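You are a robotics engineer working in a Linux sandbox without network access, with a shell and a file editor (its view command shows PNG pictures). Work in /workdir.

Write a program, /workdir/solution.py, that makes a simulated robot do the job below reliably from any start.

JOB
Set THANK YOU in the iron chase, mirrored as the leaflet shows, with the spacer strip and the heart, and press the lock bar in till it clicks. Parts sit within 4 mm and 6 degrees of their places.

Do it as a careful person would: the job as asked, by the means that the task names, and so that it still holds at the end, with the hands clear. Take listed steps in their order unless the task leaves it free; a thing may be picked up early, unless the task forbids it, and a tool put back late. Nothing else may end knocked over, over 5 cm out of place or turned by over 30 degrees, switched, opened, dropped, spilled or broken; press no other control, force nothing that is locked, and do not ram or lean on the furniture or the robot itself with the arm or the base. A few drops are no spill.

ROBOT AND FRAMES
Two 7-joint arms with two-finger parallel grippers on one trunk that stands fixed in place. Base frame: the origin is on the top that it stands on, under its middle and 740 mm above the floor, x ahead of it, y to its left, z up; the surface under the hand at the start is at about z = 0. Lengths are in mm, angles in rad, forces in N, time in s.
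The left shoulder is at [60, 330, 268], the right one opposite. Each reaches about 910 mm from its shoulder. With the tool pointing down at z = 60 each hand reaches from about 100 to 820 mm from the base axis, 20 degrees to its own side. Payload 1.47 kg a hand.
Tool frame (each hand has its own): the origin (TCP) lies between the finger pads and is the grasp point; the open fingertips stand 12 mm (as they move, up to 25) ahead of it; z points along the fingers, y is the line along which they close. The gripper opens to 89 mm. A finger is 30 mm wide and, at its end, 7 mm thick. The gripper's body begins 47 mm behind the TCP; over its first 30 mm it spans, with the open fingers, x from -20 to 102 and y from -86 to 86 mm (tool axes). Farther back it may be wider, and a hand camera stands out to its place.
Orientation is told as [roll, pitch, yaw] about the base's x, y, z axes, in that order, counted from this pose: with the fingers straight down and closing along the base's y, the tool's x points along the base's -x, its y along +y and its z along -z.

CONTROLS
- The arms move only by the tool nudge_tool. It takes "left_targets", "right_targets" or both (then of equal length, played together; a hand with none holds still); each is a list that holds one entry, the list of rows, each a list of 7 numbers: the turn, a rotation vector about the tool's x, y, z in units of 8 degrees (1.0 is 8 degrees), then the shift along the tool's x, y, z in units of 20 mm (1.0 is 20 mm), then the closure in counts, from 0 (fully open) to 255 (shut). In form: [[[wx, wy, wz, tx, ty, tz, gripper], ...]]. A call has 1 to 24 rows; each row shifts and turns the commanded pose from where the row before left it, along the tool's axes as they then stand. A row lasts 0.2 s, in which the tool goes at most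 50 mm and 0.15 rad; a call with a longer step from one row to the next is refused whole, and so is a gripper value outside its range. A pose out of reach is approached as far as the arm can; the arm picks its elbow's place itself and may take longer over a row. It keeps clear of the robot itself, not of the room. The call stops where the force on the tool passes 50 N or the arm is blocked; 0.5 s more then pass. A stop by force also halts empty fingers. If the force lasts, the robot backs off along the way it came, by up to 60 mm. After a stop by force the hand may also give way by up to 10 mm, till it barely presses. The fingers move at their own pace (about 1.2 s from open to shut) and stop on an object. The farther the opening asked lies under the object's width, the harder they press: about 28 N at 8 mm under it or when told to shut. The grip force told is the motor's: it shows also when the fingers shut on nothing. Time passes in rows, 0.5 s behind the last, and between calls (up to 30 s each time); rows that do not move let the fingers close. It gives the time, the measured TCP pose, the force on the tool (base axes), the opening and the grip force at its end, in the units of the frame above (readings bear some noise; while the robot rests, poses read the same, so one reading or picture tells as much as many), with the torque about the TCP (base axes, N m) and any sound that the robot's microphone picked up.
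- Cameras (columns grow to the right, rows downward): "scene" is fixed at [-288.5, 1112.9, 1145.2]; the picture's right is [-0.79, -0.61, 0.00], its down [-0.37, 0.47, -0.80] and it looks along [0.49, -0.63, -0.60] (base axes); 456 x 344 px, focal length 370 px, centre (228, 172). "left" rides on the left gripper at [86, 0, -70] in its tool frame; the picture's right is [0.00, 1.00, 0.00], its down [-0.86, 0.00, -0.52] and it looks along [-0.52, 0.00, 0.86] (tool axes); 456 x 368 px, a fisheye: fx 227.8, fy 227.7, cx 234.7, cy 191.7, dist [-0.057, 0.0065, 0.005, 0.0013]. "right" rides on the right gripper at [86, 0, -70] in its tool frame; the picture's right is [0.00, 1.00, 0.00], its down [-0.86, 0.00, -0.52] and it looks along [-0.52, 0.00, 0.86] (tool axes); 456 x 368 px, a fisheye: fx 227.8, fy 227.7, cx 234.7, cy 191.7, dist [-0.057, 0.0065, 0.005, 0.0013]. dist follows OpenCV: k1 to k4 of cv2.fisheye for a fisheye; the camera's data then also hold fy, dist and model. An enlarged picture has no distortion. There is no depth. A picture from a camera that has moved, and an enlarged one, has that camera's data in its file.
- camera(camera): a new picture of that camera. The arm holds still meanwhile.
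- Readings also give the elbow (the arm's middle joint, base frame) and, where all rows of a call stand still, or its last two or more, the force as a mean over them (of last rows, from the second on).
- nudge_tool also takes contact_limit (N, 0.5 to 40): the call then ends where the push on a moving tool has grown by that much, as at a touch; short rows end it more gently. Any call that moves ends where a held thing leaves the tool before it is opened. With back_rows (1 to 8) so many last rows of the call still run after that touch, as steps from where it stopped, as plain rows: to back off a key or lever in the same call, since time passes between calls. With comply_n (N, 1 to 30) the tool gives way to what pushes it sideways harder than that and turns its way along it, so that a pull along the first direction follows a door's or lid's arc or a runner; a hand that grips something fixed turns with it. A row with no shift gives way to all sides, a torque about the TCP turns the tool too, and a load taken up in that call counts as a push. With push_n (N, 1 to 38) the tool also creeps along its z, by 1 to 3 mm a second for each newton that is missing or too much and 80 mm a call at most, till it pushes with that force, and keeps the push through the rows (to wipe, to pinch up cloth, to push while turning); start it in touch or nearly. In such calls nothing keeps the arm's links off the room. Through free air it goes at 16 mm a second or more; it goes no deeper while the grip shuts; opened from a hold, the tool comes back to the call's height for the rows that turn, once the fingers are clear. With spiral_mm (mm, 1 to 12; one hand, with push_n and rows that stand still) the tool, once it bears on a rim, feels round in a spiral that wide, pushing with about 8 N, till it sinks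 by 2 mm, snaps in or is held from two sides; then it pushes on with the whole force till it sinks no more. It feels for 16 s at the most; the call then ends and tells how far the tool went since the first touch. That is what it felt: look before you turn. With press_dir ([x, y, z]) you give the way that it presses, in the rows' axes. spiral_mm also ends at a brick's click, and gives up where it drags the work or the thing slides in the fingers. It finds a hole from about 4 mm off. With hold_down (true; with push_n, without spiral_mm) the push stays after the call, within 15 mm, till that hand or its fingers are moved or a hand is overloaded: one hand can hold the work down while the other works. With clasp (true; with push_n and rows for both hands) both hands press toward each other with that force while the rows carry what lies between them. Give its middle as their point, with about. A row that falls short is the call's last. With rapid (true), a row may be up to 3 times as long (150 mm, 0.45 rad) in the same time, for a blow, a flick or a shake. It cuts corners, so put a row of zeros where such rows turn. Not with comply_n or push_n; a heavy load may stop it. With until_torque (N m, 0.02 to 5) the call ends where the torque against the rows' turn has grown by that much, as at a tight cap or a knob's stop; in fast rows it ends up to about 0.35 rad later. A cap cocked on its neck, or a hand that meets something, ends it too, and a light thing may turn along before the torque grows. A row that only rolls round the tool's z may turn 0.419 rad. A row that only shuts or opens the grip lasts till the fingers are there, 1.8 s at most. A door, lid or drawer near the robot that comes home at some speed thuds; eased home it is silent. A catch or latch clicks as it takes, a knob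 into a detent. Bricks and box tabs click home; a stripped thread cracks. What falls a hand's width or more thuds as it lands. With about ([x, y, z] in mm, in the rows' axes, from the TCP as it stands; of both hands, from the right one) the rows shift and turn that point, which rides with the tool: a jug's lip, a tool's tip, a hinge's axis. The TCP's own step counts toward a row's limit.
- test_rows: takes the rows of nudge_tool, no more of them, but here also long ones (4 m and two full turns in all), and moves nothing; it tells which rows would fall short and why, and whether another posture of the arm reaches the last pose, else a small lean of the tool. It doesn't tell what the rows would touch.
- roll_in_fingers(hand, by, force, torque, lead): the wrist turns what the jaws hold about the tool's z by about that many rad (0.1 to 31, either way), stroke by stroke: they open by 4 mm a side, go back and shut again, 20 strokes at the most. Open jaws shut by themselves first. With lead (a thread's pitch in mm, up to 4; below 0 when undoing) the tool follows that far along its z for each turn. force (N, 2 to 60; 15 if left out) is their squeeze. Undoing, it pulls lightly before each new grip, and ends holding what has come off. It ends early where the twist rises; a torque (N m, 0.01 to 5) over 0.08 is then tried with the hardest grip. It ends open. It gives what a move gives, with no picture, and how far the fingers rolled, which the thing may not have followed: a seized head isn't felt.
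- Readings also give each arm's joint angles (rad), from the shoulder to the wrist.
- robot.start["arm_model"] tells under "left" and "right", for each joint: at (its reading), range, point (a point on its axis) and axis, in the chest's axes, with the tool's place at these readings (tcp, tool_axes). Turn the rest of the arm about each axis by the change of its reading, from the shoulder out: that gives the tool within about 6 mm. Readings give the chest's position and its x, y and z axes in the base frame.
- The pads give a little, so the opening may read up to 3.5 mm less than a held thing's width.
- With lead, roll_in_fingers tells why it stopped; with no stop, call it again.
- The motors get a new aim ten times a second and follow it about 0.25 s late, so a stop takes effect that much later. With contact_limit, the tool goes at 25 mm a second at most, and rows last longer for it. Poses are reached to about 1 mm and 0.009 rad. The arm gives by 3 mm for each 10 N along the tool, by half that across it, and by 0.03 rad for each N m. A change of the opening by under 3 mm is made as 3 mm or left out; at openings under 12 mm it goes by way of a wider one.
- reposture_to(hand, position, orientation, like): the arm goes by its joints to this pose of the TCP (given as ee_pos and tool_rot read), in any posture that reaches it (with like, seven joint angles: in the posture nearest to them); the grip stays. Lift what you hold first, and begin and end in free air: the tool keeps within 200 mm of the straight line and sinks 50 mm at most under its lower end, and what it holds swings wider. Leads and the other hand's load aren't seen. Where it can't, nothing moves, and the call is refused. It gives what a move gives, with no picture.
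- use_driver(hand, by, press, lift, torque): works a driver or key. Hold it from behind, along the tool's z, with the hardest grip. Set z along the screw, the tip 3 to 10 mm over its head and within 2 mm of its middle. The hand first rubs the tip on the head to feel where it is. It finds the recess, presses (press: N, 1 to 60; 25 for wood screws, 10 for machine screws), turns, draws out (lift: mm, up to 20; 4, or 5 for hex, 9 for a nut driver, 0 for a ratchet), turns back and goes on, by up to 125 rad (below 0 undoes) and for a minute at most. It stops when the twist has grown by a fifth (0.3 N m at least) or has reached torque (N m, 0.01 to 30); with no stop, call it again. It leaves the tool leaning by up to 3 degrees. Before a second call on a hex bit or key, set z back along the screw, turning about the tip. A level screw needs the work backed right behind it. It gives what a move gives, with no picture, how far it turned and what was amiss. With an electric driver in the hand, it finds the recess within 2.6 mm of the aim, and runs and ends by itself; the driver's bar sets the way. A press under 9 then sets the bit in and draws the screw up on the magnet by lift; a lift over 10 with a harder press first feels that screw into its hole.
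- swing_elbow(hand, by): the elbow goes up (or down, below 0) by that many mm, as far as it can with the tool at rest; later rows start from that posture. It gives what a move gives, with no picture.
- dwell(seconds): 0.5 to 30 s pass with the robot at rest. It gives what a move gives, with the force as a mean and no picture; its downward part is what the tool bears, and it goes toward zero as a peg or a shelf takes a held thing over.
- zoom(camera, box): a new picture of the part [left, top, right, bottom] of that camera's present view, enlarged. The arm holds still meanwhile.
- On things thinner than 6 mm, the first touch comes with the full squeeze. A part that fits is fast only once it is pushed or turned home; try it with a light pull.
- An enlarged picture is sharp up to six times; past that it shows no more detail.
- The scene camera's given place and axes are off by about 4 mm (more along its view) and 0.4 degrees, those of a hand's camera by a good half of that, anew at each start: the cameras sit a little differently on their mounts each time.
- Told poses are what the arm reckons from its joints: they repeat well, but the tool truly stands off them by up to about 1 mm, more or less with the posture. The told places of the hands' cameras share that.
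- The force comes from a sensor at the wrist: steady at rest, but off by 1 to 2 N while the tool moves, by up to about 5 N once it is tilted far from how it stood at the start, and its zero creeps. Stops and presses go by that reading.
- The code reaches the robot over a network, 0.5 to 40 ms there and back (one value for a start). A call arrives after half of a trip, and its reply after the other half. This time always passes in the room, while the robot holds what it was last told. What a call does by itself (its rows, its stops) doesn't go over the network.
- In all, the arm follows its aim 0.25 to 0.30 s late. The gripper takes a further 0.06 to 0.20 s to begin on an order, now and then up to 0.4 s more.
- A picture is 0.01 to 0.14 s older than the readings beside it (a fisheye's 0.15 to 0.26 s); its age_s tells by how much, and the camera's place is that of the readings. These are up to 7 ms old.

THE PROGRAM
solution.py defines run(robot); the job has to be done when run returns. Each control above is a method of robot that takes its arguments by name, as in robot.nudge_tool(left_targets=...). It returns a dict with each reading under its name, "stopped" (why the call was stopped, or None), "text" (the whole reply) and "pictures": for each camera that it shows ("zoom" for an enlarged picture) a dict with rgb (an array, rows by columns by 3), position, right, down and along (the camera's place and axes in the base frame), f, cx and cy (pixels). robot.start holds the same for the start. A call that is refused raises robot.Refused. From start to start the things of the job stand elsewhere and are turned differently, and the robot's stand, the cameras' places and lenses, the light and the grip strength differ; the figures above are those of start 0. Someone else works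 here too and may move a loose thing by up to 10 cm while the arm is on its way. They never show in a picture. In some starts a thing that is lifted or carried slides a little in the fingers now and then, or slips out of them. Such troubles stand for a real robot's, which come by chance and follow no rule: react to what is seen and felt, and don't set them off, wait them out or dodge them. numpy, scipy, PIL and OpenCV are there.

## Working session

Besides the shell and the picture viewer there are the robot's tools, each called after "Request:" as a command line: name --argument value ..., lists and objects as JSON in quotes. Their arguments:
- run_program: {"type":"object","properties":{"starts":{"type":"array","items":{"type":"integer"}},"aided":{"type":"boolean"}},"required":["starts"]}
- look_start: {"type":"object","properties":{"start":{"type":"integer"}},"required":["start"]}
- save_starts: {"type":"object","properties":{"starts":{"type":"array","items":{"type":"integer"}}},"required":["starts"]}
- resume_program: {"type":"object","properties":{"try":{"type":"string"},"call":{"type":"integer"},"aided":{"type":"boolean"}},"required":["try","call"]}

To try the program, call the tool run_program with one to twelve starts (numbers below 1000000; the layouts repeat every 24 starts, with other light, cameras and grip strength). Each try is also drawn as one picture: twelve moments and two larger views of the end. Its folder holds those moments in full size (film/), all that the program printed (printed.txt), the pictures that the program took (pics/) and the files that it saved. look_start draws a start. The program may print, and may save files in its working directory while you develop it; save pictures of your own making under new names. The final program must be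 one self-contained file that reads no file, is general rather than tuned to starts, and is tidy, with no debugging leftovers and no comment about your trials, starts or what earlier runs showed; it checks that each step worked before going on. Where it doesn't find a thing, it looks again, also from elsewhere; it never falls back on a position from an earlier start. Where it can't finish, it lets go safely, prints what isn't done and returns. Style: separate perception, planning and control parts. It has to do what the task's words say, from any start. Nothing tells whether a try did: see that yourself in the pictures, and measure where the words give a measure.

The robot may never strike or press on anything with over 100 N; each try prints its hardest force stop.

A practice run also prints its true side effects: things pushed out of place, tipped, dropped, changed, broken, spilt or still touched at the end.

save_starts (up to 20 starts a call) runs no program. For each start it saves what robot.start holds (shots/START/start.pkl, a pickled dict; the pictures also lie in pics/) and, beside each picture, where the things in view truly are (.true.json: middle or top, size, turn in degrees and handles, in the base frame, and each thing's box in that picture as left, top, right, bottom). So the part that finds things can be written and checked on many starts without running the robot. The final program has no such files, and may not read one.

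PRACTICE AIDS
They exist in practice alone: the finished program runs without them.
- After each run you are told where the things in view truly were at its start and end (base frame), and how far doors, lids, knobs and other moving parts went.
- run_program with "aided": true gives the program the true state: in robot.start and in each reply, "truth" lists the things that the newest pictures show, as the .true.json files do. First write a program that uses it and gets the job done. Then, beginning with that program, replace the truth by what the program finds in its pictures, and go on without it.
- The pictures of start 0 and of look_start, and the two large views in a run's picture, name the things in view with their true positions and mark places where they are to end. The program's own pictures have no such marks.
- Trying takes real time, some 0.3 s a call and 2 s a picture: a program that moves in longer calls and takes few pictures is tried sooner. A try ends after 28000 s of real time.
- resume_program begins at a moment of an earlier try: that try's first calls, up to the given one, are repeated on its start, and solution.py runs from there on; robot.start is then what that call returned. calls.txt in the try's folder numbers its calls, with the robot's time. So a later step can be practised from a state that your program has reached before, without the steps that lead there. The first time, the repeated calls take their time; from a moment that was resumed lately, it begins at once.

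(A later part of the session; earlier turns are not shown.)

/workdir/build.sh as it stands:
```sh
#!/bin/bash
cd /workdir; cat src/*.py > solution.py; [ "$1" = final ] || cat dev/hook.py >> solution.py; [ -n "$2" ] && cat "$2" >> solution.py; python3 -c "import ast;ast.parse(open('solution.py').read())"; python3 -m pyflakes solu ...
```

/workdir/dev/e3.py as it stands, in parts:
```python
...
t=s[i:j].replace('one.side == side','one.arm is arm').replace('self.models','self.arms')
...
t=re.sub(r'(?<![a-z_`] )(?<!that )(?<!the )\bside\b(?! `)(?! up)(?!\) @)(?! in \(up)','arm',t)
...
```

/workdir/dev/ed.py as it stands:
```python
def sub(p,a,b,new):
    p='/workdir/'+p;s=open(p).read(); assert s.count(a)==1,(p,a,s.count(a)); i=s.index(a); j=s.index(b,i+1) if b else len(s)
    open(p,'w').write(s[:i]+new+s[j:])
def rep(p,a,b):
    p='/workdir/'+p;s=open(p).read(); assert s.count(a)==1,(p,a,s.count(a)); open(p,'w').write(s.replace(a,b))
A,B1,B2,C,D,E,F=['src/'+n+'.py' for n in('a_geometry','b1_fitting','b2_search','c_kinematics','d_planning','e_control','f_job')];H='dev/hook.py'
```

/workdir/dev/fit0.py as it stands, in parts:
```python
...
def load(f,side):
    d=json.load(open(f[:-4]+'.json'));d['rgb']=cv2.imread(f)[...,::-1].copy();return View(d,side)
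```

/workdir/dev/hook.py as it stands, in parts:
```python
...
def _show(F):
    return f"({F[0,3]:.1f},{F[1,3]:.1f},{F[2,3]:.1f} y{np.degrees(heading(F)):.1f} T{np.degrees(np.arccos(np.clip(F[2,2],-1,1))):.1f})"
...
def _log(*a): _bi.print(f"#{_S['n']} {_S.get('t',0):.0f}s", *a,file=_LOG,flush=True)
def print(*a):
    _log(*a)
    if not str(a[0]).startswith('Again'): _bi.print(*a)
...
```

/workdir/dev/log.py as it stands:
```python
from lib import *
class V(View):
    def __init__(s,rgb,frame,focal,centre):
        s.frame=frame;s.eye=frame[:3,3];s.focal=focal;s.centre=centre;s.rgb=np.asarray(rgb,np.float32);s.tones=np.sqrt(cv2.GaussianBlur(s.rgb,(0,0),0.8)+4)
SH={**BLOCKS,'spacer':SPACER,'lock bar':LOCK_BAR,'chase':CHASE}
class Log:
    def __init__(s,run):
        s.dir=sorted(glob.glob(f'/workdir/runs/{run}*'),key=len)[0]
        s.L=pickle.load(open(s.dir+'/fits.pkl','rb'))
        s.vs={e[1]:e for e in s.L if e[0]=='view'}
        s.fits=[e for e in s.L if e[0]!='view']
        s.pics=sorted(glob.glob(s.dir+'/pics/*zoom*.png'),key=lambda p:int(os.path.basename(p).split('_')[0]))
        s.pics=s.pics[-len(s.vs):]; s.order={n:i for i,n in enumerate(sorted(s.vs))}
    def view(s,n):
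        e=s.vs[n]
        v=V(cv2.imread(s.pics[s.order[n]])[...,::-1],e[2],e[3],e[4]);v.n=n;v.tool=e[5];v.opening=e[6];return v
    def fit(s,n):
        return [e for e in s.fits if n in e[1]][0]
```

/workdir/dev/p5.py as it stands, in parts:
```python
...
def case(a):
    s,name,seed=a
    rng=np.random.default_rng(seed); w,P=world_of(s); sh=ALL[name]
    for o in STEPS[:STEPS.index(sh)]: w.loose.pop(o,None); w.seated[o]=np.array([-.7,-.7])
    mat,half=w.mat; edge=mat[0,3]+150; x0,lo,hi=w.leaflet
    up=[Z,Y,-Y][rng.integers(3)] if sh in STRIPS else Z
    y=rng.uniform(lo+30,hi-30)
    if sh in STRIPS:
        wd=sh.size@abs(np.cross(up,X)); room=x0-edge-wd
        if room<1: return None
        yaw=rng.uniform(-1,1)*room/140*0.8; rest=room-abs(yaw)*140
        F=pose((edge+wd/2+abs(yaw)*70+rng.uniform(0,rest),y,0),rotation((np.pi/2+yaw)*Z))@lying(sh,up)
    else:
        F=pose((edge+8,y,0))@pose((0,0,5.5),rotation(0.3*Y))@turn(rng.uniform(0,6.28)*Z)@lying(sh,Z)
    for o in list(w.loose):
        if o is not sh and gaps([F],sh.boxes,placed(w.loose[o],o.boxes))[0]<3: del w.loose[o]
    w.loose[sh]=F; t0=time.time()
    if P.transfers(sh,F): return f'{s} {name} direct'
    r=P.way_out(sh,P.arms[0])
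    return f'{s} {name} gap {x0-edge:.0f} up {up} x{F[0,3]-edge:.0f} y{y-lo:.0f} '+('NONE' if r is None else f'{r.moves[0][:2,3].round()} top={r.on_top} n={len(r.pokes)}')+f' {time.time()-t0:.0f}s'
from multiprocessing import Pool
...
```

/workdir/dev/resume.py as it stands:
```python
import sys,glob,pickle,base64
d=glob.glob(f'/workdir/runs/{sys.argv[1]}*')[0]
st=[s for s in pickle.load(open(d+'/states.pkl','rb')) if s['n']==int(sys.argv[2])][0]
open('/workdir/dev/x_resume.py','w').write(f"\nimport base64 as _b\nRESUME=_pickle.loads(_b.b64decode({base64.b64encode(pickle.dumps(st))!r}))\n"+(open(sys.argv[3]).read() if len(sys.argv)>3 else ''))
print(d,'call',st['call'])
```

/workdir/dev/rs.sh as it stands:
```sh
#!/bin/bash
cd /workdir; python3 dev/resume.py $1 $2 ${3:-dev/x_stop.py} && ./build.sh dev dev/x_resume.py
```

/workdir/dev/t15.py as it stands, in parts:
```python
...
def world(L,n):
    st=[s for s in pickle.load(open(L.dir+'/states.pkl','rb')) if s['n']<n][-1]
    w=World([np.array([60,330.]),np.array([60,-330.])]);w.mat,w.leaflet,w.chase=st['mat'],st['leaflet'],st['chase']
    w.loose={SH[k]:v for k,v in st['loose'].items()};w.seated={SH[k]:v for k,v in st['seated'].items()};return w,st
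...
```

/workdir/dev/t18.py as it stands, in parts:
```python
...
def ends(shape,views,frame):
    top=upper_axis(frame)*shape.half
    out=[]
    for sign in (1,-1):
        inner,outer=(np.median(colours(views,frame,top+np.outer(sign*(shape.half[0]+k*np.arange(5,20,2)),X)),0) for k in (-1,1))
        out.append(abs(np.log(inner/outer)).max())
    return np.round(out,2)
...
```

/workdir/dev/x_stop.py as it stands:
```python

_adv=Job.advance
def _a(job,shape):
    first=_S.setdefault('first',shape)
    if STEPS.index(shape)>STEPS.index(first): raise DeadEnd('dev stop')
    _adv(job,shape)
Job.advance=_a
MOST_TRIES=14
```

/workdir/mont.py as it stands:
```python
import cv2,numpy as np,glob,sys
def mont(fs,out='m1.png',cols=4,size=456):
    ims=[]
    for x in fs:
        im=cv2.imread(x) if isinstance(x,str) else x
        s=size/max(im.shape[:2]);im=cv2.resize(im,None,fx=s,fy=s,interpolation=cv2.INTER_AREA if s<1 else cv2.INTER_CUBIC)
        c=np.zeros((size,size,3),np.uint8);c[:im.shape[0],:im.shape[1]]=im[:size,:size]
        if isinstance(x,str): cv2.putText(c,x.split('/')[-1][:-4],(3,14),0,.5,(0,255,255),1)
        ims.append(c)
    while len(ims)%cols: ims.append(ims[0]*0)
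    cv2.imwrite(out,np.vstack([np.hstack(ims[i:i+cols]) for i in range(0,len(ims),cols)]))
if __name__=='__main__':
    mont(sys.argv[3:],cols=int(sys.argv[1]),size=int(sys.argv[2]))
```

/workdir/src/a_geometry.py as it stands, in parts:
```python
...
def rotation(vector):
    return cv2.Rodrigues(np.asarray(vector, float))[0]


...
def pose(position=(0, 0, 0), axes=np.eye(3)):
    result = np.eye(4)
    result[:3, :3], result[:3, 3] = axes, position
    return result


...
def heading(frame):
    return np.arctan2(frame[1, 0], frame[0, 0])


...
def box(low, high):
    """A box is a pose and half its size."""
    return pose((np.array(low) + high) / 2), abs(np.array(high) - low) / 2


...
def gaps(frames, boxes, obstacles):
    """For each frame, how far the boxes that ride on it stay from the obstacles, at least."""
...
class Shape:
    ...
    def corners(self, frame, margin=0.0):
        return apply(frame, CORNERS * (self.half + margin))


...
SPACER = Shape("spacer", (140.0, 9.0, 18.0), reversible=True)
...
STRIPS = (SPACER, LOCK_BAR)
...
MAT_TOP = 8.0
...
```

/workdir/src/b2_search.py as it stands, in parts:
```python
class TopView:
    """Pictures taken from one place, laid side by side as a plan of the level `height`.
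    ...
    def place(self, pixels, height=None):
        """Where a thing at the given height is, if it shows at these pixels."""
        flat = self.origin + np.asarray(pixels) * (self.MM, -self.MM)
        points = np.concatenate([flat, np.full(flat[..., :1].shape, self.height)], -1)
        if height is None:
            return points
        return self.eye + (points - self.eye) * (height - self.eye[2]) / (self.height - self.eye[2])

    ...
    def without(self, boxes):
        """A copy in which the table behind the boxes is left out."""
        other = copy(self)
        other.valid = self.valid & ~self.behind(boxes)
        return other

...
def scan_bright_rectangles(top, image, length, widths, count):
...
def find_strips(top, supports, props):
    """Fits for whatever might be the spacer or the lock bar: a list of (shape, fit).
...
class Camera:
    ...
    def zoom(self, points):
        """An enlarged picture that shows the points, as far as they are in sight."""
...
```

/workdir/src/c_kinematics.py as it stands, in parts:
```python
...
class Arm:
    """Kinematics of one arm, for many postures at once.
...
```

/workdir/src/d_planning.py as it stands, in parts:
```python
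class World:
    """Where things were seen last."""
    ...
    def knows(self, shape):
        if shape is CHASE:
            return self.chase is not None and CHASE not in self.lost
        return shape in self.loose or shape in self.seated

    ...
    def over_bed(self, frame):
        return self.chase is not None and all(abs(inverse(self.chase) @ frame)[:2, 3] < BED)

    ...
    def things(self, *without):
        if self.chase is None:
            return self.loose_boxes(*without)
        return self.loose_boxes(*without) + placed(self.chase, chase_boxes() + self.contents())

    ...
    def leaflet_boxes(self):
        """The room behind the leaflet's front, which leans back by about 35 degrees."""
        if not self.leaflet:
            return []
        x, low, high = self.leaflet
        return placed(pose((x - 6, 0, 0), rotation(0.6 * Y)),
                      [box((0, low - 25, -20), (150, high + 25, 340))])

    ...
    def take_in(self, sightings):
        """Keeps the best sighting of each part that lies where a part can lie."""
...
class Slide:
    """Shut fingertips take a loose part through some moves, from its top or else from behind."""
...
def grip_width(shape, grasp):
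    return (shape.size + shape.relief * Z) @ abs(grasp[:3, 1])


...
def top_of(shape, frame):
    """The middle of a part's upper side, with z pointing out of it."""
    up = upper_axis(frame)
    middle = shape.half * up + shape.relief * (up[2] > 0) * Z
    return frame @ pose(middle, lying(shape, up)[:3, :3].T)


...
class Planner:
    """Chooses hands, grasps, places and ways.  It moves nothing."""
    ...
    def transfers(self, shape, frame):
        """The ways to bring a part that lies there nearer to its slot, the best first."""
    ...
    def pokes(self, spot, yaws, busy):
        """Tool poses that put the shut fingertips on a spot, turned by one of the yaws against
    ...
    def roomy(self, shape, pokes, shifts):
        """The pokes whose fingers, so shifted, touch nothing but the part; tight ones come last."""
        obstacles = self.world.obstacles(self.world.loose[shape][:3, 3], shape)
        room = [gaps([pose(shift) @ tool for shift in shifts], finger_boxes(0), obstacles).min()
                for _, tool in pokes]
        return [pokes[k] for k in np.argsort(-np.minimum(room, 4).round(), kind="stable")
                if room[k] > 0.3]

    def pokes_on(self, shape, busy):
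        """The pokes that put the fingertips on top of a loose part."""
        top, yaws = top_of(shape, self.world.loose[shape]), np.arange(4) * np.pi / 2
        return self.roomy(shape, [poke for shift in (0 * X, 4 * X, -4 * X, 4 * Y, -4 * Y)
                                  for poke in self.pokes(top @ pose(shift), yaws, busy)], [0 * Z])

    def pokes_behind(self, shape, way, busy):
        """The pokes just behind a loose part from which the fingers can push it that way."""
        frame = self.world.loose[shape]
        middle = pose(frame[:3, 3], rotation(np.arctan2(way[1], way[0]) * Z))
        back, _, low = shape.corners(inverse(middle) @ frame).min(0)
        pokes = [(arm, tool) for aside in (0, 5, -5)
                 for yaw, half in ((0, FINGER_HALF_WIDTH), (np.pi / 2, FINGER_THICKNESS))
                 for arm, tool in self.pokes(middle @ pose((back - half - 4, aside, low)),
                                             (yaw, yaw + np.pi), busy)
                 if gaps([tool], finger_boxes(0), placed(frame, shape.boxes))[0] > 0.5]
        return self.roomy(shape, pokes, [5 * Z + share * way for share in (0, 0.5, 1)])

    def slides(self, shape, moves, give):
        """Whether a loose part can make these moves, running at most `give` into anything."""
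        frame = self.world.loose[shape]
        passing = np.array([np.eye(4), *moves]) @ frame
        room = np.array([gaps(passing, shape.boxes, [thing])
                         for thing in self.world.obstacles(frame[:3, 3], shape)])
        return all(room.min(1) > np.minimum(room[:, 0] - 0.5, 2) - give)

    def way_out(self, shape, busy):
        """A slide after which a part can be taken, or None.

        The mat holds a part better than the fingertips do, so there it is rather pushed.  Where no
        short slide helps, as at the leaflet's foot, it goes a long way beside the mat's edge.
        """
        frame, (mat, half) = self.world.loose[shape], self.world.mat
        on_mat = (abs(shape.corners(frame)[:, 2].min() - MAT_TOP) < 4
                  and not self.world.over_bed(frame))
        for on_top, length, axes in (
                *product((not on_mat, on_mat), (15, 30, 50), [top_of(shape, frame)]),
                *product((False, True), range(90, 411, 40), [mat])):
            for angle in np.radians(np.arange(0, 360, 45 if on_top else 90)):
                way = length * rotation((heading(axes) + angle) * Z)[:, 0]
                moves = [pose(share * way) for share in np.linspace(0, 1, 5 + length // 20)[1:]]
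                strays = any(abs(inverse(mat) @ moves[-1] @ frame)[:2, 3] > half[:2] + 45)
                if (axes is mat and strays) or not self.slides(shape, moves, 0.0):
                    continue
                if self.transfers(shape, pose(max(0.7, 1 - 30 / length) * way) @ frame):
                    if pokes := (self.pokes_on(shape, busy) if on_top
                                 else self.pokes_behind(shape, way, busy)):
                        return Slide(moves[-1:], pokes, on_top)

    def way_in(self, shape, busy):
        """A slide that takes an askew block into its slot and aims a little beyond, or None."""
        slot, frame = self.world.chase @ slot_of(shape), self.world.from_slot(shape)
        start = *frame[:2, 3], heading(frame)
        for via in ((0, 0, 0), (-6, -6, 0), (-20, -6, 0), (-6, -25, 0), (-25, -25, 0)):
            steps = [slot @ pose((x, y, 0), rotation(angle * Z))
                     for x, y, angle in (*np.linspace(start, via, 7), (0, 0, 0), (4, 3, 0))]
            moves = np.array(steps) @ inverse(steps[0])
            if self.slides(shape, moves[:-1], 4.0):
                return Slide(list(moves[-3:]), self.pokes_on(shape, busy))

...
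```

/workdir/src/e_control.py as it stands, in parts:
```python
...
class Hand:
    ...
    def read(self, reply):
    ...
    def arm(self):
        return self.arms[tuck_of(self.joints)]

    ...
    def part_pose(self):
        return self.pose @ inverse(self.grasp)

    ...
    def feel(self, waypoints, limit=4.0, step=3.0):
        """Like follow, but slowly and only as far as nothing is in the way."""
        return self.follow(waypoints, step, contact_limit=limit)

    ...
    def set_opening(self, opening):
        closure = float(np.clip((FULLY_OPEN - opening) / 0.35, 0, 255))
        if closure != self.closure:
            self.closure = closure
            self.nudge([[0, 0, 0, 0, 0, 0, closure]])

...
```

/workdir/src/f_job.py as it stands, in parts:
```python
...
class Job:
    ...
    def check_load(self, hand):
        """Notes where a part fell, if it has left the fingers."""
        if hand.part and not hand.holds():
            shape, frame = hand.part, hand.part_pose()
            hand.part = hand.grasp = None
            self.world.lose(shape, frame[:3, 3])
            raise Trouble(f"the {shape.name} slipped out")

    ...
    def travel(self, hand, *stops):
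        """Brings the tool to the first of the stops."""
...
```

```bash
cd /workdir && python3 - <<'EOF'
exec(open('dev/ed.py').read())
sub(D,"    def way_out(self, shape, busy):","    def way_in(self",'''    def escapes(self, shape):
        """Slides to try on a part in a tight spot: (from its top or not, its shift after each leg).

        The mat holds a part better than the fingertips do, so there it is rather pushed.  From the
        leaflet's foot it may have to go far along the mat's edge, and then away from that.
        """
        frame, (mat, half) = self.world.loose[shape], self.world.mat
        on_mat = (abs(shape.corners(frame)[:, 2].min() - MAT_TOP) < 4
                  and not self.world.over_bed(frame))
        for on_top, length in product((not on_mat, on_mat), (15, 30, 50)):
            for angle in np.radians(np.arange(0, 360, 45 if on_top else 90)):
                yield on_top, [length * rotation((heading(top_of(shape, frame)) + angle) * Z)[:, 0]]
        edge = mat[:3, np.argmax(half)]
        for length, sign in product(range(90, 451, 40), (1, -1)):
            way = sign * length * edge
            if abs((frame[:3, 3] + way - mat[:3, 3]) @ edge) < half.max() + 45:
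                yield True, [way]
                yield True, [way, way + 25 * X]

    def way_out(self, shape, busy):
        """A slide after which a part can be taken, even if it lags a little, or None."""
        for on_top, shifts in self.escapes(shape):
            legs = [np.linspace(*ends, 21) for ends in zip([0 * X, *shifts], shifts)]
            last = legs[-1][-1] - legs[-1][0]
            lagging = pose(shifts[-1] - min(0.3, 30 / np.linalg.norm(last)) * last)
            if (self.slides(shape, [pose(shift) for shift in np.vstack(legs)], 0.0)
                    and self.transfers(shape, lagging @ self.world.loose[shape])):
                if pokes := (self.pokes_on(shape, busy) if on_top
                             else self.pokes_behind(shape, last, busy)):
                    return Slide([pose(shift) for shift in shifts], pokes, on_top)

''')
sub(D,"    def pokes_on(self, shape, busy):","    def pokes_behind(",'''    def pokes_on(self, shape, busy):
        """The pokes that put the fingertips on top of a loose part, leaning along or across it."""
        top, yaws = top_of(shape, self.world.loose[shape]), np.arange(4) * np.pi / 2
        spots = [top @ pose(shift, rotation(angle * Z)) for angle in yaws[:2]
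                 for shift in (0 * X, 4 * X, -4 * X, 4 * Y, -4 * Y)]
        return self.roomy(shape, [poke for spot in spots for poke in self.pokes(spot, yaws, busy)],
                          [0 * Z])

''')
EOF
awk 'length>100' src/*.py; ./build.sh final; sed -i 's/{r.moves\[0\]\[:2,3\].round()}/{r.moves[-1][:2,3].round()} lean {r.pokes[0][1][:2,2].round(1)}/; s/(.lock bar.,.spacer.,.K.)/("lock bar","spacer")/' dev/p5.py; timeout 560 python3 dev/p5.py; cat dev/x_drop.py | head -40
```

```text
2665 solution.py
0 lock bar gap 27 up [-0. -1. -0.] x13 y127 [  -0. -170.] lean [0. 0.] top=True n=93 4s
0 spacer gap 27 up [0. 1. 0.] x15 y372 [ 0. 90.] lean [ 0.3 -0. ] top=True n=17 3s
2 lock bar gap 27 up [0. 0. 1.] x16 y160 [  -0. -170.] lean [0. 0.] top=True n=73 17s
2 spacer gap 27 up [-0. -1. -0.] x10 y324 NONE 4s
4 lock bar gap 23 up [0. 1. 0.] x11 y349 [ 0. 90.] lean [-0. -0.] top=True n=33 4s
4 spacer gap 23 up [-0. -1. -0.] x10 y212 [  0. 290.] lean [0.5 0. ] top=True n=30 7s
6 lock bar direct
6 spacer gap 38 up [0. 1. 0.] x21 y46 [  -0. -170.] lean [-0. -0.] top=True n=85 4s
8 lock bar gap 31 up [0. 1. 0.] x16 y36 [  3. -50.] lean [-0. -0.] top=True n=146 2s
8 spacer direct
10 lock bar gap 31 up [0. 1. 0.] x19 y291 [  -0. -330.] lean [ 0. -0.] top=True n=41 6s
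10 spacer gap 31 up [-0. -1. -0.] x17 y220 [  25. -330.] lean [-0.  0.] top=True n=27 7s
12 lock bar gap 33 up [0. 1. 0.] x19 y354 [ 0. 90.] lean [0. 0.] top=True n=63 3s
12 spacer gap 33 up [-0. -1. -0.] x16 y200 [  0. 290.] lean [ 0. -0.] top=True n=31 7s
14 lock bar gap 27 up [0. 1. 0.] x13 y336 [  0. 130.] lean [ 0. -0.] top=True n=124 3s
14 spacer gap 27 up [-0. -1. -0.] x18 y233 [  0. 250.] lean [0.5 0. ] top=True n=52 8s
16 lock bar direct
16 spacer gap 27 up [0. 0. 1.] x14 y84 [ -2. -30.] lean [0. 0.] top=True n=121 4s
18 lock bar gap 24 up [0. 0. 1.] x13 y369 [ 2. 50.] lean [0. 0.] top=True n=65 4s
18 spacer gap 24 up [0. 1. 0.] x14 y105 [  25. -210.] lean [ 0.3 -0. ] top=True n=35 6s
20 lock bar gap 27 up [0. 1. 0.] x12 y254 [  0. 210.] lean [-0.  0.] top=True n=55 5s
20 spacer gap 27 up [0. 1. 0.] x13 y389 [ 0. 90.] lean [ 0.3 -0. ] top=True n=17 2s
22 lock bar direct
22 spacer gap 33 up [0. 0. 1.] x19 y329 [ -2. -50.] lean [0. 0.] top=True n=91 7s

_seat=Job.seat; _dropped=set()
def _s(job,hand):
    sh=hand.part
    if sh not in _dropped and not (RESUME and sh.name==RESUME.get('skip')):
        _dropped.add(sh)
        rng=np.random.default_rng(int(abs(job.world.chase[0,3])*1000)+len(_dropped))
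        goal=job.over_slot(hand,job.planner.entry(sh)+HOVER*Z)
        route=job.way(hand,[],[goal],hand.boxes(),sh)
        near=[k for k,w in enumerate(route) if distance(w,goal)[0]<110]
        k=rng.choice(near)
        hand.follow(route[:k+1])
        if hand.holds():
            _log('DROP',sh.name,_rel(inverse(job.world.chase)@hand.part_pose()))
            hand.set_opening(grip_width(sh,hand.grasp)+10); hand.set_opening(0)
        job.check_load(hand)
    _seat(job,hand)
Job.seat=_s
MOST_TRIES=10
```

```bash
cd /workdir && grep "STATE spacer" runs/054_start217/log.txt | cut -c1-60; cat > dev/x_gutter2.py <<'EOF'

exec(_STOP) if False else None
_seat=Job.seat; _dropped=set()
def _s(job,hand):
    sh=hand.part
    if sh not in _dropped:
        _dropped.add(sh)
        edge=job.world.mat[0][0,3]+min(job.world.mat[1][:2])
        for yaw in (np.pi/2,-np.pi/2):
            with suppress(Trouble):
                goal=pose((edge+3.5,GUTTER_Y,MAT_TOP+sh.half[2]+4),rotation(yaw*Z))@hand.grasp
                job.travel(hand,pose(50*Z)@goal,goal); break
        hand.feel([goal],4.0,4.0)
        _log('DROP',sh.name,_show(hand.part_pose()))
        hand.set_opening(grip_width(sh,hand.grasp)+22); hand.shift(60*Z); hand.set_opening(0)
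        job.check_load(hand)
    _seat(job,hand)
Job.seat=_s
GUTTER_Y=290
EOF
cat dev/x_stop.py >> dev/x_gutter2.py; N=$(grep "STATE spacer" runs/054_start217/log.txt | head -1 | sed 's/#\([0-9]*\).*/\1/'); dev/rs.sh 054 $N dev/x_gutter2.py
```

```text
#258 405s STATE spacer left [ 1.9 -0.6 -1.1  2.6 -0.4  1.1 -
/workdir/runs/054_start217 call 258
2829 solution.py
```

Request:
resume_program --try "054_start217" --call 258 --aided true

```text
start 217: the program ran to its end; ended at 527 s after 86 calls; force stops 0; side effects: none; picture: runs/056_start217/film.png
truly, at the start (base frame, mm): iron chase middle [190.0, 101.0, 18.0], turned -7.0 degrees; letter t block middle [152.0, 613.0, 18.0], turned -155.0 degrees; letter h block middle [375.0, 117.0, 20.0], turned 157.0 degrees; letter a block middle [447.0, 300.0, 20.0], turned -145.0 degrees; letter n block middle [89.0, 226.0, 12.0], turned -163.0 degrees; letter k block middle [314.0, 624.0, 20.0], turned -139.0 degrees; letter y block middle [226.0, 585.0, 20.0], turned 157.0 degrees; letter o block middle [447.0, 566.0, 20.0], turned -71.0 degrees; letter u block middle [147.0, -174.0, 17.0], turned 138.0 degrees; heart block middle [312.0, -87.0, 20.0], turned -62.0 degrees; spacer strip middle [381.0, 225.0, 17.0], turned 104.0 degrees; lock bar middle [447.0, 456.0, 16.0], turned 100.0 degrees; receipt printer plug middle [770.0, 30.0, 186.0], turned 90.0 degrees; outlet box middle [770.0, 30.0, 172.0], turned 90.0 degrees; letter l block middle [310.0, 560.0, 20.0], turned -100.0 degrees; green work mat middle [310.0, 200.0, 4.0], turned -90.0 degrees
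truly, at the end (base frame, mm): iron chase middle [190.0, 101.0, 18.0], turned -7.0 degrees; letter t block middle [251.0, 128.0, 24.0], turned -7.0 degrees; letter h block middle [224.0, 131.0, 24.0], turned -7.0 degrees; letter a block middle [195.0, 135.0, 24.0], turned -7.0 degrees; letter n block middle [166.0, 138.0, 24.0], turned 173.0 degrees; letter k block middle [138.0, 142.0, 24.0], turned -7.0 degrees; letter y block middle [226.0, 585.0, 20.0], turned 157.0 degrees; letter o block middle [447.0, 566.0, 20.0], turned -71.0 degrees; letter u block middle [147.0, -174.0, 17.0], turned 138.0 degrees; heart block middle [312.0, -87.0, 20.0], turned -62.0 degrees; spacer strip middle [191.0, 110.0, 21.0], turned 173.0 degrees; lock bar middle [447.0, 456.0, 16.0], turned 100.0 degrees; letter l block middle [310.0, 560.0, 20.0], turned -100.0 degrees
Not done: Y, O, U, heart, lock bar, the click; dev stop.
```

```bash
cd /workdir && ./build.sh final && grep -vE 'STATE|chase |mount| plan ' runs/056_start217/log.txt | cut -c1-180 | head -40
```

```text
2665 solution.py
#267 424s measure spacer True 0.96 (380.1,224.9,17.1 y103.5 T0.4) true(381,225,17.0 y104 T0) vs guess [0.15 -0.90 0.09 r[-0.  -0.3 -0.2]]
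#268 424s PICK spacer right open 23.0 tuck 0 grasp [ 0.   0.  22.5] [-1.  0.  0.] goal False
#274 432s   TEST right hand would fall short: row 5 (row 5: the arm is stretched; short by 19.0 mm and 0.035 rad; no clear posture reaches the last pose from here; it does with the
#275 432s   TEST right hand would fall short: row 15, 16, 17, 18, 19 (row 15: the arm is stretched; short by 4.0 mm and 0.122 rad; no clear posture reaches the last pose from here;
#276 432s   TEST right hand would fall short: row 5 (row 5: the arm is stretched; short by 18.0 mm and 0.087 rad; no clear posture reaches the last pose from here; it does with the
#277 432s   TEST right hand would fall short: row 15, 16, 17, 18, 19 (row 15: the arm is stretched; short by 7.0 mm and 0.524 rad; no clear posture reaches the last pose from here;
#278 432s   TEST right hand would fall short: row 5 (row 5: the arm is stretched; short by 19.0 mm and 0.0 rad; no clear posture reaches the last pose from here; it does with the t
#279 432s   TEST right hand would fall short: row 9, 10, 11, 12, 13, 14, 15, 16, 17, 18, 19 (row 9: joint 7 at its end (1 is at the shoulder); short by 2.0 mm and 0.14 rad; no clea
#280 432s   TEST right hand would fall short: row 15, 16, 17, 18, 19 (row 15: the arm is stretched; short by 7.0 mm and 0.122 rad; no clear posture reaches the last pose from here;
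#281 432s   TEST right hand would fall short: row 15, 16, 17, 18, 19 (row 15: the arm is stretched; short by 6.0 mm and 0.244 rad; no clear posture reaches the last pose from here;
#282 432s   TEST right hand would fall short: row 15, 16, 17, 18, 19 (row 15: the arm is stretched; short by 6.0 mm and 0.0 rad; no clear posture reaches the last pose from here; i
#284 439s   ! nudge_ right hand out of reach, approached as far as the arm can: row 2 (row 2: the arm is stretched; short by 5.0 mm and 0.087 rad) [-0.6, 0.8, 0.2]
#284 439s DROP spacer (449.7,279.8,25.2 y-112.7 T0.0)
#286 442s   ! nudge_ right hand out of reach, approached as far as the arm can: row 4 (row 4: the arm is stretched; short by 15.0 mm and 0.0 rad) [-0.2, 0.6, 0.5]
#286 442s   short right [14.23  0.01] [449. 278.  94.] [ 0.9  1.3  0.5  0.4 -0.5  1.5 -0.1] [-0.2  0.6  0.5]
#287 443s Again: the spacer slipped out.
#303 470s measure spacer True 0.96 (448.3,282.2,17.1 y67.2 T0.4) true(450,280,17.0 y-113 T0) vs guess [0.81 1.01 0.05 r[ 0.  -0.4 -0.1]]
#304 470s PICK spacer left open 23.0 tuck 0 grasp [ 0.   0.  22.5] [-1.  0.  0.] goal False
#313 482s held spacer 0.88 [-1.19 1.56 -0.66 r[-0.  -0.3  0. ]] w9.3
#317 485s  sink True to 15.0 False (array([ -2.8, -18. ,  14.5]), array([-0., -0., -0.]))
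#318 488s  slide touch True (array([  0.4, -18. ,  14. ]), array([-1., -0., -0.]))
#320 491s  sink True to 0.3 False (array([ -0.1, -17.9,   0.8]), array([-0., -0.,  0.]))
#320 491s release spacer [-0.12 -17.87 0.85 r[ 0.1 -0.2  0. ]] F [-0.2 -0.2  0.1]
#322 493s PUSH 17.9
#341 519s measure spacer True 0.90 (190.9,111.4,20.8 y-7.0 T0.8) true(191,110,21.0 y173 T0) vs guess [1.18 6.96 0.06 r[-0. -0.  0.]]
#341 519s SEATED spacer misfit 0.03 [-0.22 -0.10 0.06 r[-0. -0.  0.]]
#341 519s Not done: Y, O, U, heart, lock bar, the click; dev stop.
#344 527s real 508 cpu 8
```

```bash
cd /workdir && sed -i 's/if sh not in _dropped:/if (sh,hand.side) not in _dropped:/; s/_dropped.add(sh)/_dropped.add((sh,hand.side))/' dev/x_gutter2.py && dev/rs.sh 054 258 dev/x_gutter2.py
```

```text
/workdir/runs/054_start217 call 258
2829 solution.py
```

Request:
resume_program --try "054_start217" --call 258 --aided true

```text
start 217: the program ran to its end; ended at 723 s after 238 calls; force stops 0; side effects: none; picture: runs/057_start217/film.png
truly, at the start (base frame, mm): iron chase middle [190.0, 101.0, 18.0], turned -7.0 degrees; letter t block middle [152.0, 613.0, 18.0], turned -155.0 degrees; letter h block middle [375.0, 117.0, 20.0], turned 157.0 degrees; letter a block middle [447.0, 300.0, 20.0], turned -145.0 degrees; letter n block middle [89.0, 226.0, 12.0], turned -163.0 degrees; letter k block middle [314.0, 624.0, 20.0], turned -139.0 degrees; letter y block middle [226.0, 585.0, 20.0], turned 157.0 degrees; letter o block middle [447.0, 566.0, 20.0], turned -71.0 degrees; letter u block middle [147.0, -174.0, 17.0], turned 138.0 degrees; heart block middle [312.0, -87.0, 20.0], turned -62.0 degrees; spacer strip middle [381.0, 225.0, 17.0], turned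 104.0 degrees; lock bar middle [447.0, 456.0, 16.0], turned 100.0 degrees; receipt printer plug middle [770.0, 30.0, 186.0], turned 90.0 degrees; outlet box middle [770.0, 30.0, 172.0], turned 90.0 degrees; letter l block middle [310.0, 560.0, 20.0], turned -100.0 degrees; green work mat middle [310.0, 200.0, 4.0], turned -90.0 degrees
truly, at the end (base frame, mm): iron chase middle [190.0, 101.0, 18.0], turned -7.0 degrees; letter t block middle [251.0, 128.0, 24.0], turned -7.0 degrees; letter h block middle [224.0, 131.0, 24.0], turned -7.0 degrees; letter a block middle [195.0, 135.0, 24.0], turned -7.0 degrees; letter n block middle [166.0, 138.0, 24.0], turned 173.0 degrees; letter k block middle [138.0, 142.0, 24.0], turned -7.0 degrees; letter y block middle [226.0, 585.0, 20.0], turned 157.0 degrees; letter o block middle [447.0, 566.0, 20.0], turned -71.0 degrees; letter u block middle [147.0, -174.0, 17.0], turned 138.0 degrees; heart block middle [312.0, -87.0, 20.0], turned -62.0 degrees; spacer strip middle [505.0, 127.0, 5.0], turned -66.0 degrees; lock bar middle [447.0, 456.0, 16.0], turned 100.0 degrees; letter l block middle [310.0, 560.0, 20.0], turned -100.0 degrees
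Not done: spacer, Y, O, U, heart, lock bar, the click; the spacer is nowhere to be seen.
```

```bash
cd /workdir && ./build.sh final && grep -vE 'STATE|chase |mount| plan |TEST' runs/057_start217/log.txt | cut -c1-180 | tail -n +8 | head -44
```

```text
2665 solution.py
#303 473s measure spacer True 0.98 (449.0,281.2,17.1 y70.1 T0.3) true(450,280,17.0 y-110 T0) vs guess [0.62 1.12 0.00 r[-0.  -0.3 -0.1]]
#304 473s PICK spacer left open 23.0 tuck 0 grasp [ 0.   0.  22.5] [-1.  0.  0.] goal False
#312 487s DROP spacer (460.7,289.2,21.0 y90.3 T0.2)
#315 491s Again: the spacer slipped out.
#327 504s measure spacer True 0.99 (472.6,288.4,4.5 y90.6 T90.0) true(473,289,5.0 y-89 T90) vs guess [-0.87 -0.07 1.65 r[ 0. -0. -0.]]
#327 504s DRAG spacer (array([   0.09, -210.  ,   -0.  ]), True, 77)
#494 711s Not done: spacer, Y, O, U, heart, lock bar, the click; the spacer is nowhere to be seen.
#496 724s real 429 cpu 102
```

```bash
cd /workdir && cat dev/t54.py | head -40; python3 - <<'EOF'
import pickle,numpy as np,glob
f=pickle.load(open('runs/057_start217/fits.pkl','rb'))
print([x[1] for x in f if x[0]=='view'][:60])
print([p.split('/')[-1][:3] for p in sorted(glob.glob('runs/057_start217/pics/*zoom.png'))][:60])
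EOF
sed -n '/^class View/,/^def /p' src/b1_fitting.py | head -60
```

```text
import sys; sys.path.insert(0,'/workdir/dev')
from log import *
import re
from multiprocessing import Pool
cv2.setNumThreads(1)
SL=[b for s in STEPS for b in placed(slot_of(s),s.boxes)]
def job(run):
    L=Log(run); out=[]
    lines=[l for l in open(L.dir+'/log.txt') if re.search(r'chase (above|hover)',l)]
    es=[e for e in L.fits if e[0]=='chase']
    for e,l in zip(es,lines):
        m=re.search(r'true\((-?\d+),(-?\d+),(-?[\d.]+)',l)
        if not m: continue
        true=np.array(m.groups(),float); g=e[5]; con=[];bx=[]
        for f,h in e[6]:
            loc=inverse(g)@f
            (con.append((loc,h)) if any(abs(loc-s).max()<1e-6 for s,_ in SL) else bx.append((f,h)))
        above='above' in l
        f=(fit_whole_chase if above else refit_chase)([L.view(n) for n in e[1]],g,con,bx)
        out.append((above,e[4],f.score,np.linalg.norm(e[3][:3,3]-true),np.linalg.norm(f.frame[:3,3]-true),distance(e[3],f.frame)[0],run,e[1][0]))
    return out
if __name__=='__main__':
    runs=[os.path.basename(d) for p in('031','048','051') for d in sorted(glob.glob(f'/workdir/runs/{p}_*'))]
    R=sum(Pool(min(8,os.cpu_count())).map(job,runs),[])
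    for above in(True,False):
        r=[x for x in R if x[0]==above]; a=np.array([x[1:6] for x in r]); P=[0,2,50,98,100]
        print('above' if above else 'hover',len(r)); 
        for k,n in enumerate(('old score','new score','old err','new err','change')): print('  ',n,np.percentile(a[:,k],P))
        for x in sorted(r,key=lambda x:-x[5])[:4]: print('    ',np.round(x[1:6],2),x[6:])
[266, 267, 291, 292, 293, 294, 302, 303, 319, 320, 321, 322, 323, 326, 327, 343, 344, 345, 346, 347, 350, 351, 352, 353, 354, 355, 356, 357, 358, 359, 360, 361, 364, 365, 366, 367, 368, 374, 375, 376, 377, 378, 379, 380, 381, 382, 383, 384, 385, 386, 387, 388, 391, 392, 393, 394, 395, 396, 397, 398]
['296', '304', '305', '331', '332', '333', '334', '342', '343', '360', '361', '362', '363', '364', '368', '369', '386', '387', '388', '389', '390', '394', '395', '396', '397', '398', '399', '400', '401', '402', '403', '404', '405', '408', '409', '410', '411', '412', '419', '420', '421', '422', '423', '424', '425', '426', '427', '428', '429', '430', '431', '432', '433', '436', '437', '438', '439', '440', '441', '442']
class View:
    """An undistorted picture and the pose of the camera that took it."""

    def __init__(self, picture, mount_error=np.eye(4)):
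        left, _, right = np.linalg.svd(np.c_[picture["right"], picture["down"], picture["along"]])
        self.frame = pose(picture["position"], left @ right) @ mount_error
        self.eye = self.frame[:3, 3]
        self.focal = picture["f"]
        self.centre = np.array([picture["cx"], picture["cy"]]) - 0.5
        self.rgb = np.asarray(picture["rgb"], np.float32)
        self.tones = np.sqrt(cv2.GaussianBlur(self.rgb, (0, 0), 0.8) + 4)

    def project(self, points):
        local = (points - self.eye) @ self.frame[:3, :3]
        return local[..., :2] / np.maximum(local[..., 2:], 1.0) * self.focal + self.centre

    def shows(self, pixels, border=2):
        return ((pixels > border) & (pixels < np.array(self.rgb.shape[1::-1]) - 1 - border)).all(-1)

    def pixels_per_mm(self, point):
        return self.focal / max((point - self.eye) @ self.frame[:3, 2], 1.0)


def sample(image, pixels):
```

```bash
cd /workdir && cat dev/log.py; P=runs/057_start217/pics; python3 mont.py 4 300 $P/368_zoom.png $P/369_zoom.png $P/386_zoom.png $P/387_zoom.png $P/388_zoom.png $P/389_zoom.png $P/390_zoom.png $P/394_zoom.png
```

```text
from lib import *
class V(View):
    def __init__(s,rgb,frame,focal,centre):
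        s.frame=frame;s.eye=frame[:3,3];s.focal=focal;s.centre=centre;s.rgb=np.asarray(rgb,np.float32);s.tones=np.sqrt(cv2.GaussianBlur(s.rgb,(0,0),0.8)+4)
SH={**BLOCKS,'spacer':SPACER,'lock bar':LOCK_BAR,'chase':CHASE}
class Log:
    def __init__(s,run):
        s.dir=sorted(glob.glob(f'/workdir/runs/{run}*'),key=len)[0]
        s.L=pickle.load(open(s.dir+'/fits.pkl','rb'))
        s.vs={e[1]:e for e in s.L if e[0]=='view'}
        s.fits=[e for e in s.L if e[0]!='view']
        s.pics=sorted(glob.glob(s.dir+'/pics/*zoom*.png'),key=lambda p:int(os.path.basename(p).split('_')[0]))
        s.pics=s.pics[-len(s.vs):]; s.order={n:i for i,n in enumerate(sorted(s.vs))}
    def view(s,n):
        e=s.vs[n]
        v=V(cv2.imread(s.pics[s.order[n]])[...,::-1],e[2],e[3],e[4]);v.n=n;v.tool=e[5];v.opening=e[6];return v
    def fit(s,n):
        return [e for e in s.fits if n in e[1]][0]
```

View /workdir/m1.png

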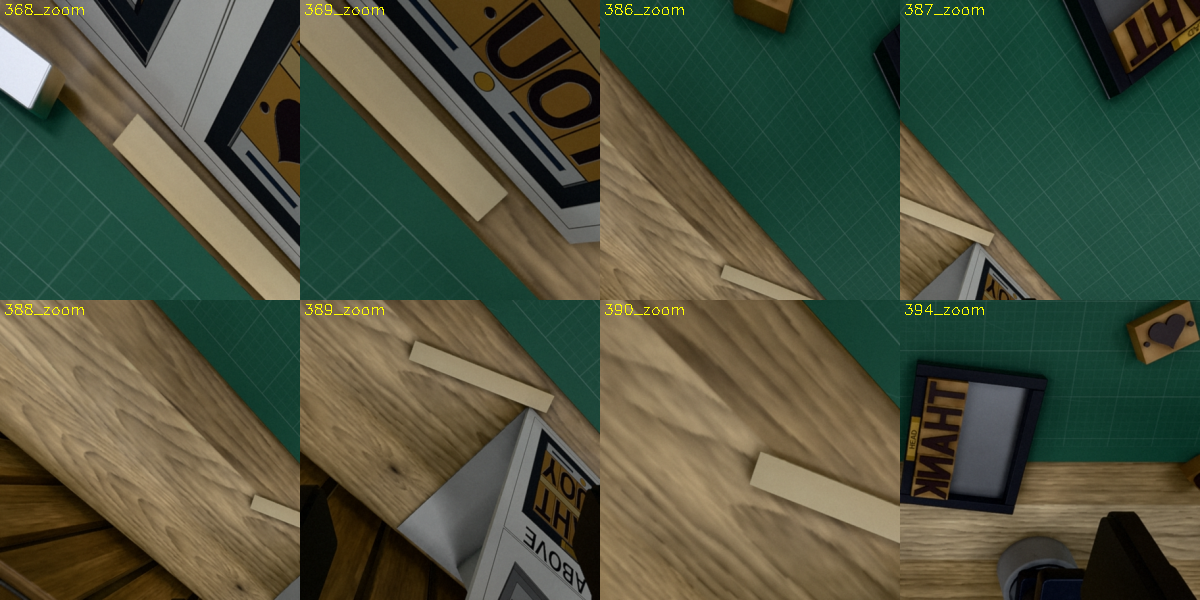

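```bash
cd /workdir && cat > dev/t56.py <<'EOF'
import sys; sys.path.insert(0,'/workdir/dev')
from log import *
L=Log('057'); st=pickle.load(open(L.dir+'/states.pkl','rb'))[-1]
w=World([np.array([60,330.]),np.array([60,-330.])]); w.mat,w.leaflet,w.chase=st['mat'],st['leaflet'],st['chase']
w.loose={SH[k]:v for k,v in st['loose'].items()}; w.seated={SH[k]:v for k,v in st['seated'].items()}; w.lost={SH[k]:v for k,v in st['lost'].items()}
p=w.lost[SPACER]; print(p,w.leaflet)
top=TopView([L.view(n) for n in (343,344,345,346)],p[:2]-170,p[:2]+170).without(w.leaflet_boxes())
print([(round(v,2),top.place(a).round(),round(np.degrees(t))) for v,a,t in scan_bright_rectangles(top, top.tones[..., 2], 139, (8, 12, 16, 20), 4)])
found=find_strips(top,w.supports,w.things(*STRIPS))
for sh,f in found: print(sh.name,round(f.score,2),f.count,f.frame[:3,3],np.degrees(heading(f.frame)),gaps([f.frame],sh.boxes,w.leaflet_boxes()))
w.take_in(found); print(w.knows(SPACER))
if w.knows(SPACER):
    d=pickle.load(open('shots/1/start.pkl','rb')); P=Planner(w,[Arm(d,k,t) for k in('left','right') for t in(0,1,-1)])
    print([(t.arm.side,round(t.cost,1)) for t in P.transfers(SPACER,w.loose[SPACER])[:3]])
EOF
python3 dev/t56.py; grep -n "leaflet_boxes" src/*.py
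```

```text
[497.7   78.35   4.46] (np.float64(486.83025851196373), np.float64(179.66109165708824), np.float64(602.7732845551261))
[(0.7, array([504., 127.,  26.]), 114), (0.43, array([523., -15.,  26.]), 87), (0.41, array([396.,  66.,  26.]), 90), (0.41, array([396., 116.,  26.]), 90)]
spacer 0.97 211 [503.63 129.04   4.61] 113.94011629133914 [-16.38]
lock bar 0.61 200 [504.55 128.57   7.99] 113.94681214014977 [-18.34]
False
src/d_planning.py:98:    def leaflet_boxes(self):
src/d_planning.py:115:                + self.leaflet_boxes() + self.robot_boxes(near) + self.things(without))
src/d_planning.py:131:        done, taken = set(self.seated), self.leaflet_boxes()
src/d_planning.py:315:        others = (self.world.things(shape) + self.world.leaflet_boxes()
src/d_planning.py:424:        below = gaps(fallen, shape.boxes, self.world.things(shape) + self.world.leaflet_boxes())
src/d_planning.py:556:        obstacles = grown([TABLE], 36) + self.world.leaflet_boxes() + self.world.things(carried)
src/f_job.py:109:        top = top.without(world.leaflet_boxes())
src/f_job.py:142:                known = world.loose_boxes() + world.leaflet_boxes() + world.robot_boxes(top.eye)
```

```bash
cd /workdir && python3 - <<'EOF'
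exec(open('dev/ed.py').read())
rep(D,'''    def leaflet_boxes(self):
        """The room behind the leaflet's front, which leans back by about 35 degrees."""
''','''    def leaflet_boxes(self, spare=25.0):
        """The room behind the leaflet's front, which leans back, with some to spare at its ends."""
''')
rep(D,"[box((0, low - 25, -20), (150, high + 25, 340))]","[box((0, low - spare, -20), (150, high + spare, 340))]")
rep(D,"done, taken = set(self.seated), self.leaflet_boxes()","done, taken = set(self.seated), self.leaflet_boxes(spare=-15.0)")
EOF
awk 'length>100' src/*.py; python3 dev/t56.py | tail -2; dev/rs.sh 054 258 dev/x_gutter2.py
```

```text
True
[('left', np.float64(9.5)), ('left', np.float64(9.5)), ('left', np.float64(9.5))]
/workdir/runs/054_start217 call 258
2829 solution.py
```

Request:
resume_program --try "054_start217" --call 258 --aided true

```text
start 217: the program ran to its end; ended at 676 s after 174 calls; force stops 0; side effects: none; picture: runs/058_start217/film.png
truly, at the start (base frame, mm): iron chase middle [190.0, 101.0, 18.0], turned -7.0 degrees; letter t block middle [152.0, 613.0, 18.0], turned -155.0 degrees; letter h block middle [375.0, 117.0, 20.0], turned 157.0 degrees; letter a block middle [447.0, 300.0, 20.0], turned -145.0 degrees; letter n block middle [89.0, 226.0, 12.0], turned -163.0 degrees; letter k block middle [314.0, 624.0, 20.0], turned -139.0 degrees; letter y block middle [226.0, 585.0, 20.0], turned 157.0 degrees; letter o block middle [447.0, 566.0, 20.0], turned -71.0 degrees; letter u block middle [147.0, -174.0, 17.0], turned 138.0 degrees; heart block middle [312.0, -87.0, 20.0], turned -62.0 degrees; spacer strip middle [381.0, 225.0, 17.0], turned 104.0 degrees; lock bar middle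 [447.0, 456.0, 16.0], turned 100.0 degrees; receipt printer plug middle [770.0, 30.0, 186.0], turned 90.0 degrees; outlet box middle [770.0, 30.0, 172.0], turned 90.0 degrees; letter l block middle [310.0, 560.0, 20.0], turned -100.0 degrees; green work mat middle [310.0, 200.0, 4.0], turned -90.0 degrees
truly, at the end (base frame, mm): iron chase middle [190.0, 101.0, 18.0], turned -7.0 degrees; letter t block middle [251.0, 128.0, 24.0], turned -7.0 degrees; letter h block middle [224.0, 131.0, 24.0], turned -7.0 degrees; letter a block middle [195.0, 135.0, 24.0], turned -7.0 degrees; letter n block middle [166.0, 138.0, 24.0], turned 173.0 degrees; letter k block middle [138.0, 142.0, 24.0], turned -7.0 degrees; letter o block middle [447.0, 566.0, 20.0], turned -71.0 degrees; letter u block middle [147.0, -174.0, 17.0], turned 138.0 degrees; heart block middle [312.0, -87.0, 20.0], turned -62.0 degrees; spacer strip middle [192.0, 110.0, 21.0], turned 173.0 degrees; lock bar middle [447.0, 456.0, 16.0], turned 100.0 degrees; letter l block middle [310.0, 560.0, 20.0], turned -100.0 degrees
Not done: Y, O, U, heart, lock bar, the click; dev stop.
```

```bash
cd /workdir && ./build.sh final && grep -vE 'STATE|chase |mount| plan |TEST' runs/058_start217/log.txt | cut -c1-180 | tail -n +10 | head -44
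```

```text
2665 solution.py
#313 485s DROP spacer (461.4,290.5,21.5 y90.1 T0.4)
#316 489s Again: the spacer slipped out.
#328 505s measure spacer True 0.99 (469.5,289.7,4.5 y90.0 T90.0) true(469,289,5.0 y-90 T90) vs guess [1.12 -0.09 0.78 r[ 0.  0. -0.]]
#328 505s DRAG spacer (array([   0.09, -210.  ,   -0.  ]), True, 60)
#352 558s measure spacer True 0.95 (500.6,98.0,4.5 y91.4 T90.0) true(502,97,5.0 y-89 T90) vs guess [1.68 -0.09 -0.53 r[ 0.  -0.   0.4]]
#353 558s PICK spacer left open 32.0 tuck 0 grasp [-32.   22.6   0. ] [-1.  0.  0.] goal False
#362 572s held spacer 0.87 [0.35 0.55 -0.70 r[-0.  0.  0.]] w18.0
#369 582s offered spacer 0.98 [-0.60 0.63 1.50 r[-0.1 -0.3 -0.7]]
#381 603s held spacer 0.97 [0.36 0.01 0.14 r[-0.   0.4 -0.1]] w8.7
#383 608s release spacer [146.52 107.28 -5.81 r[-0.7  0.7  6.9]] F [-1.   0.3  1. ]
#391 620s measure spacer True 0.96 (348.0,200.4,17.1 y-0.1 T0.3) true(349,200,17.0 y180 T0) vs guess [-1.40 0.19 -0.65 r[ 0.1 -0.5 -0. ]]
#392 620s PICK spacer right open 23.0 tuck 0 grasp [ 0.   0.  22.5] [-1.  0.  0.] goal False
#401 631s held spacer 0.98 [0.01 0.29 -0.63 r[ 0.  -0.1 -0.1]] w9.3
#405 634s  sink True to 15.0 False (array([ -4. , -18.4,  14.4]), array([-0.,  0.,  0.]))
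#406 637s  slide touch True (array([  0.9, -17.8,  13.9]), array([-1.,  1.,  0.]))
#408 640s  sink True to 0.3 False (array([ -0.8, -17.3,   0.6]), array([-1.,  1.,  1.]))
#408 640s release spacer [-0.76 -17.34 0.59 r[-0.1 -0.1  0. ]] F [-0.9  0.7  0.6]
#410 643s PUSH 17.3
#429 667s measure spacer True 0.90 (190.9,110.2,21.0 y-7.0 T0.2) true(192,110,21.0 y173 T0) vs guess [1.78 6.64 0.09 r[-0.  0. -0.]]
#429 667s SEATED spacer misfit 0.12 [0.38 -0.41 0.09 r[-0.  0. -0.]]
#429 667s Not done: Y, O, U, heart, lock bar, the click; dev stop.
#432 676s real 291 cpu 29
```

```bash
cd /workdir && ./build.sh final && grep -cE 'truth|open\(|pickle|_log' solution.py; python3 -m pyflakes solution.py 2>&1 | head -5; cp solution.py dev/final_059.py
```

```text
2665 solution.py
0
python3.13: No module named pyflakes
```

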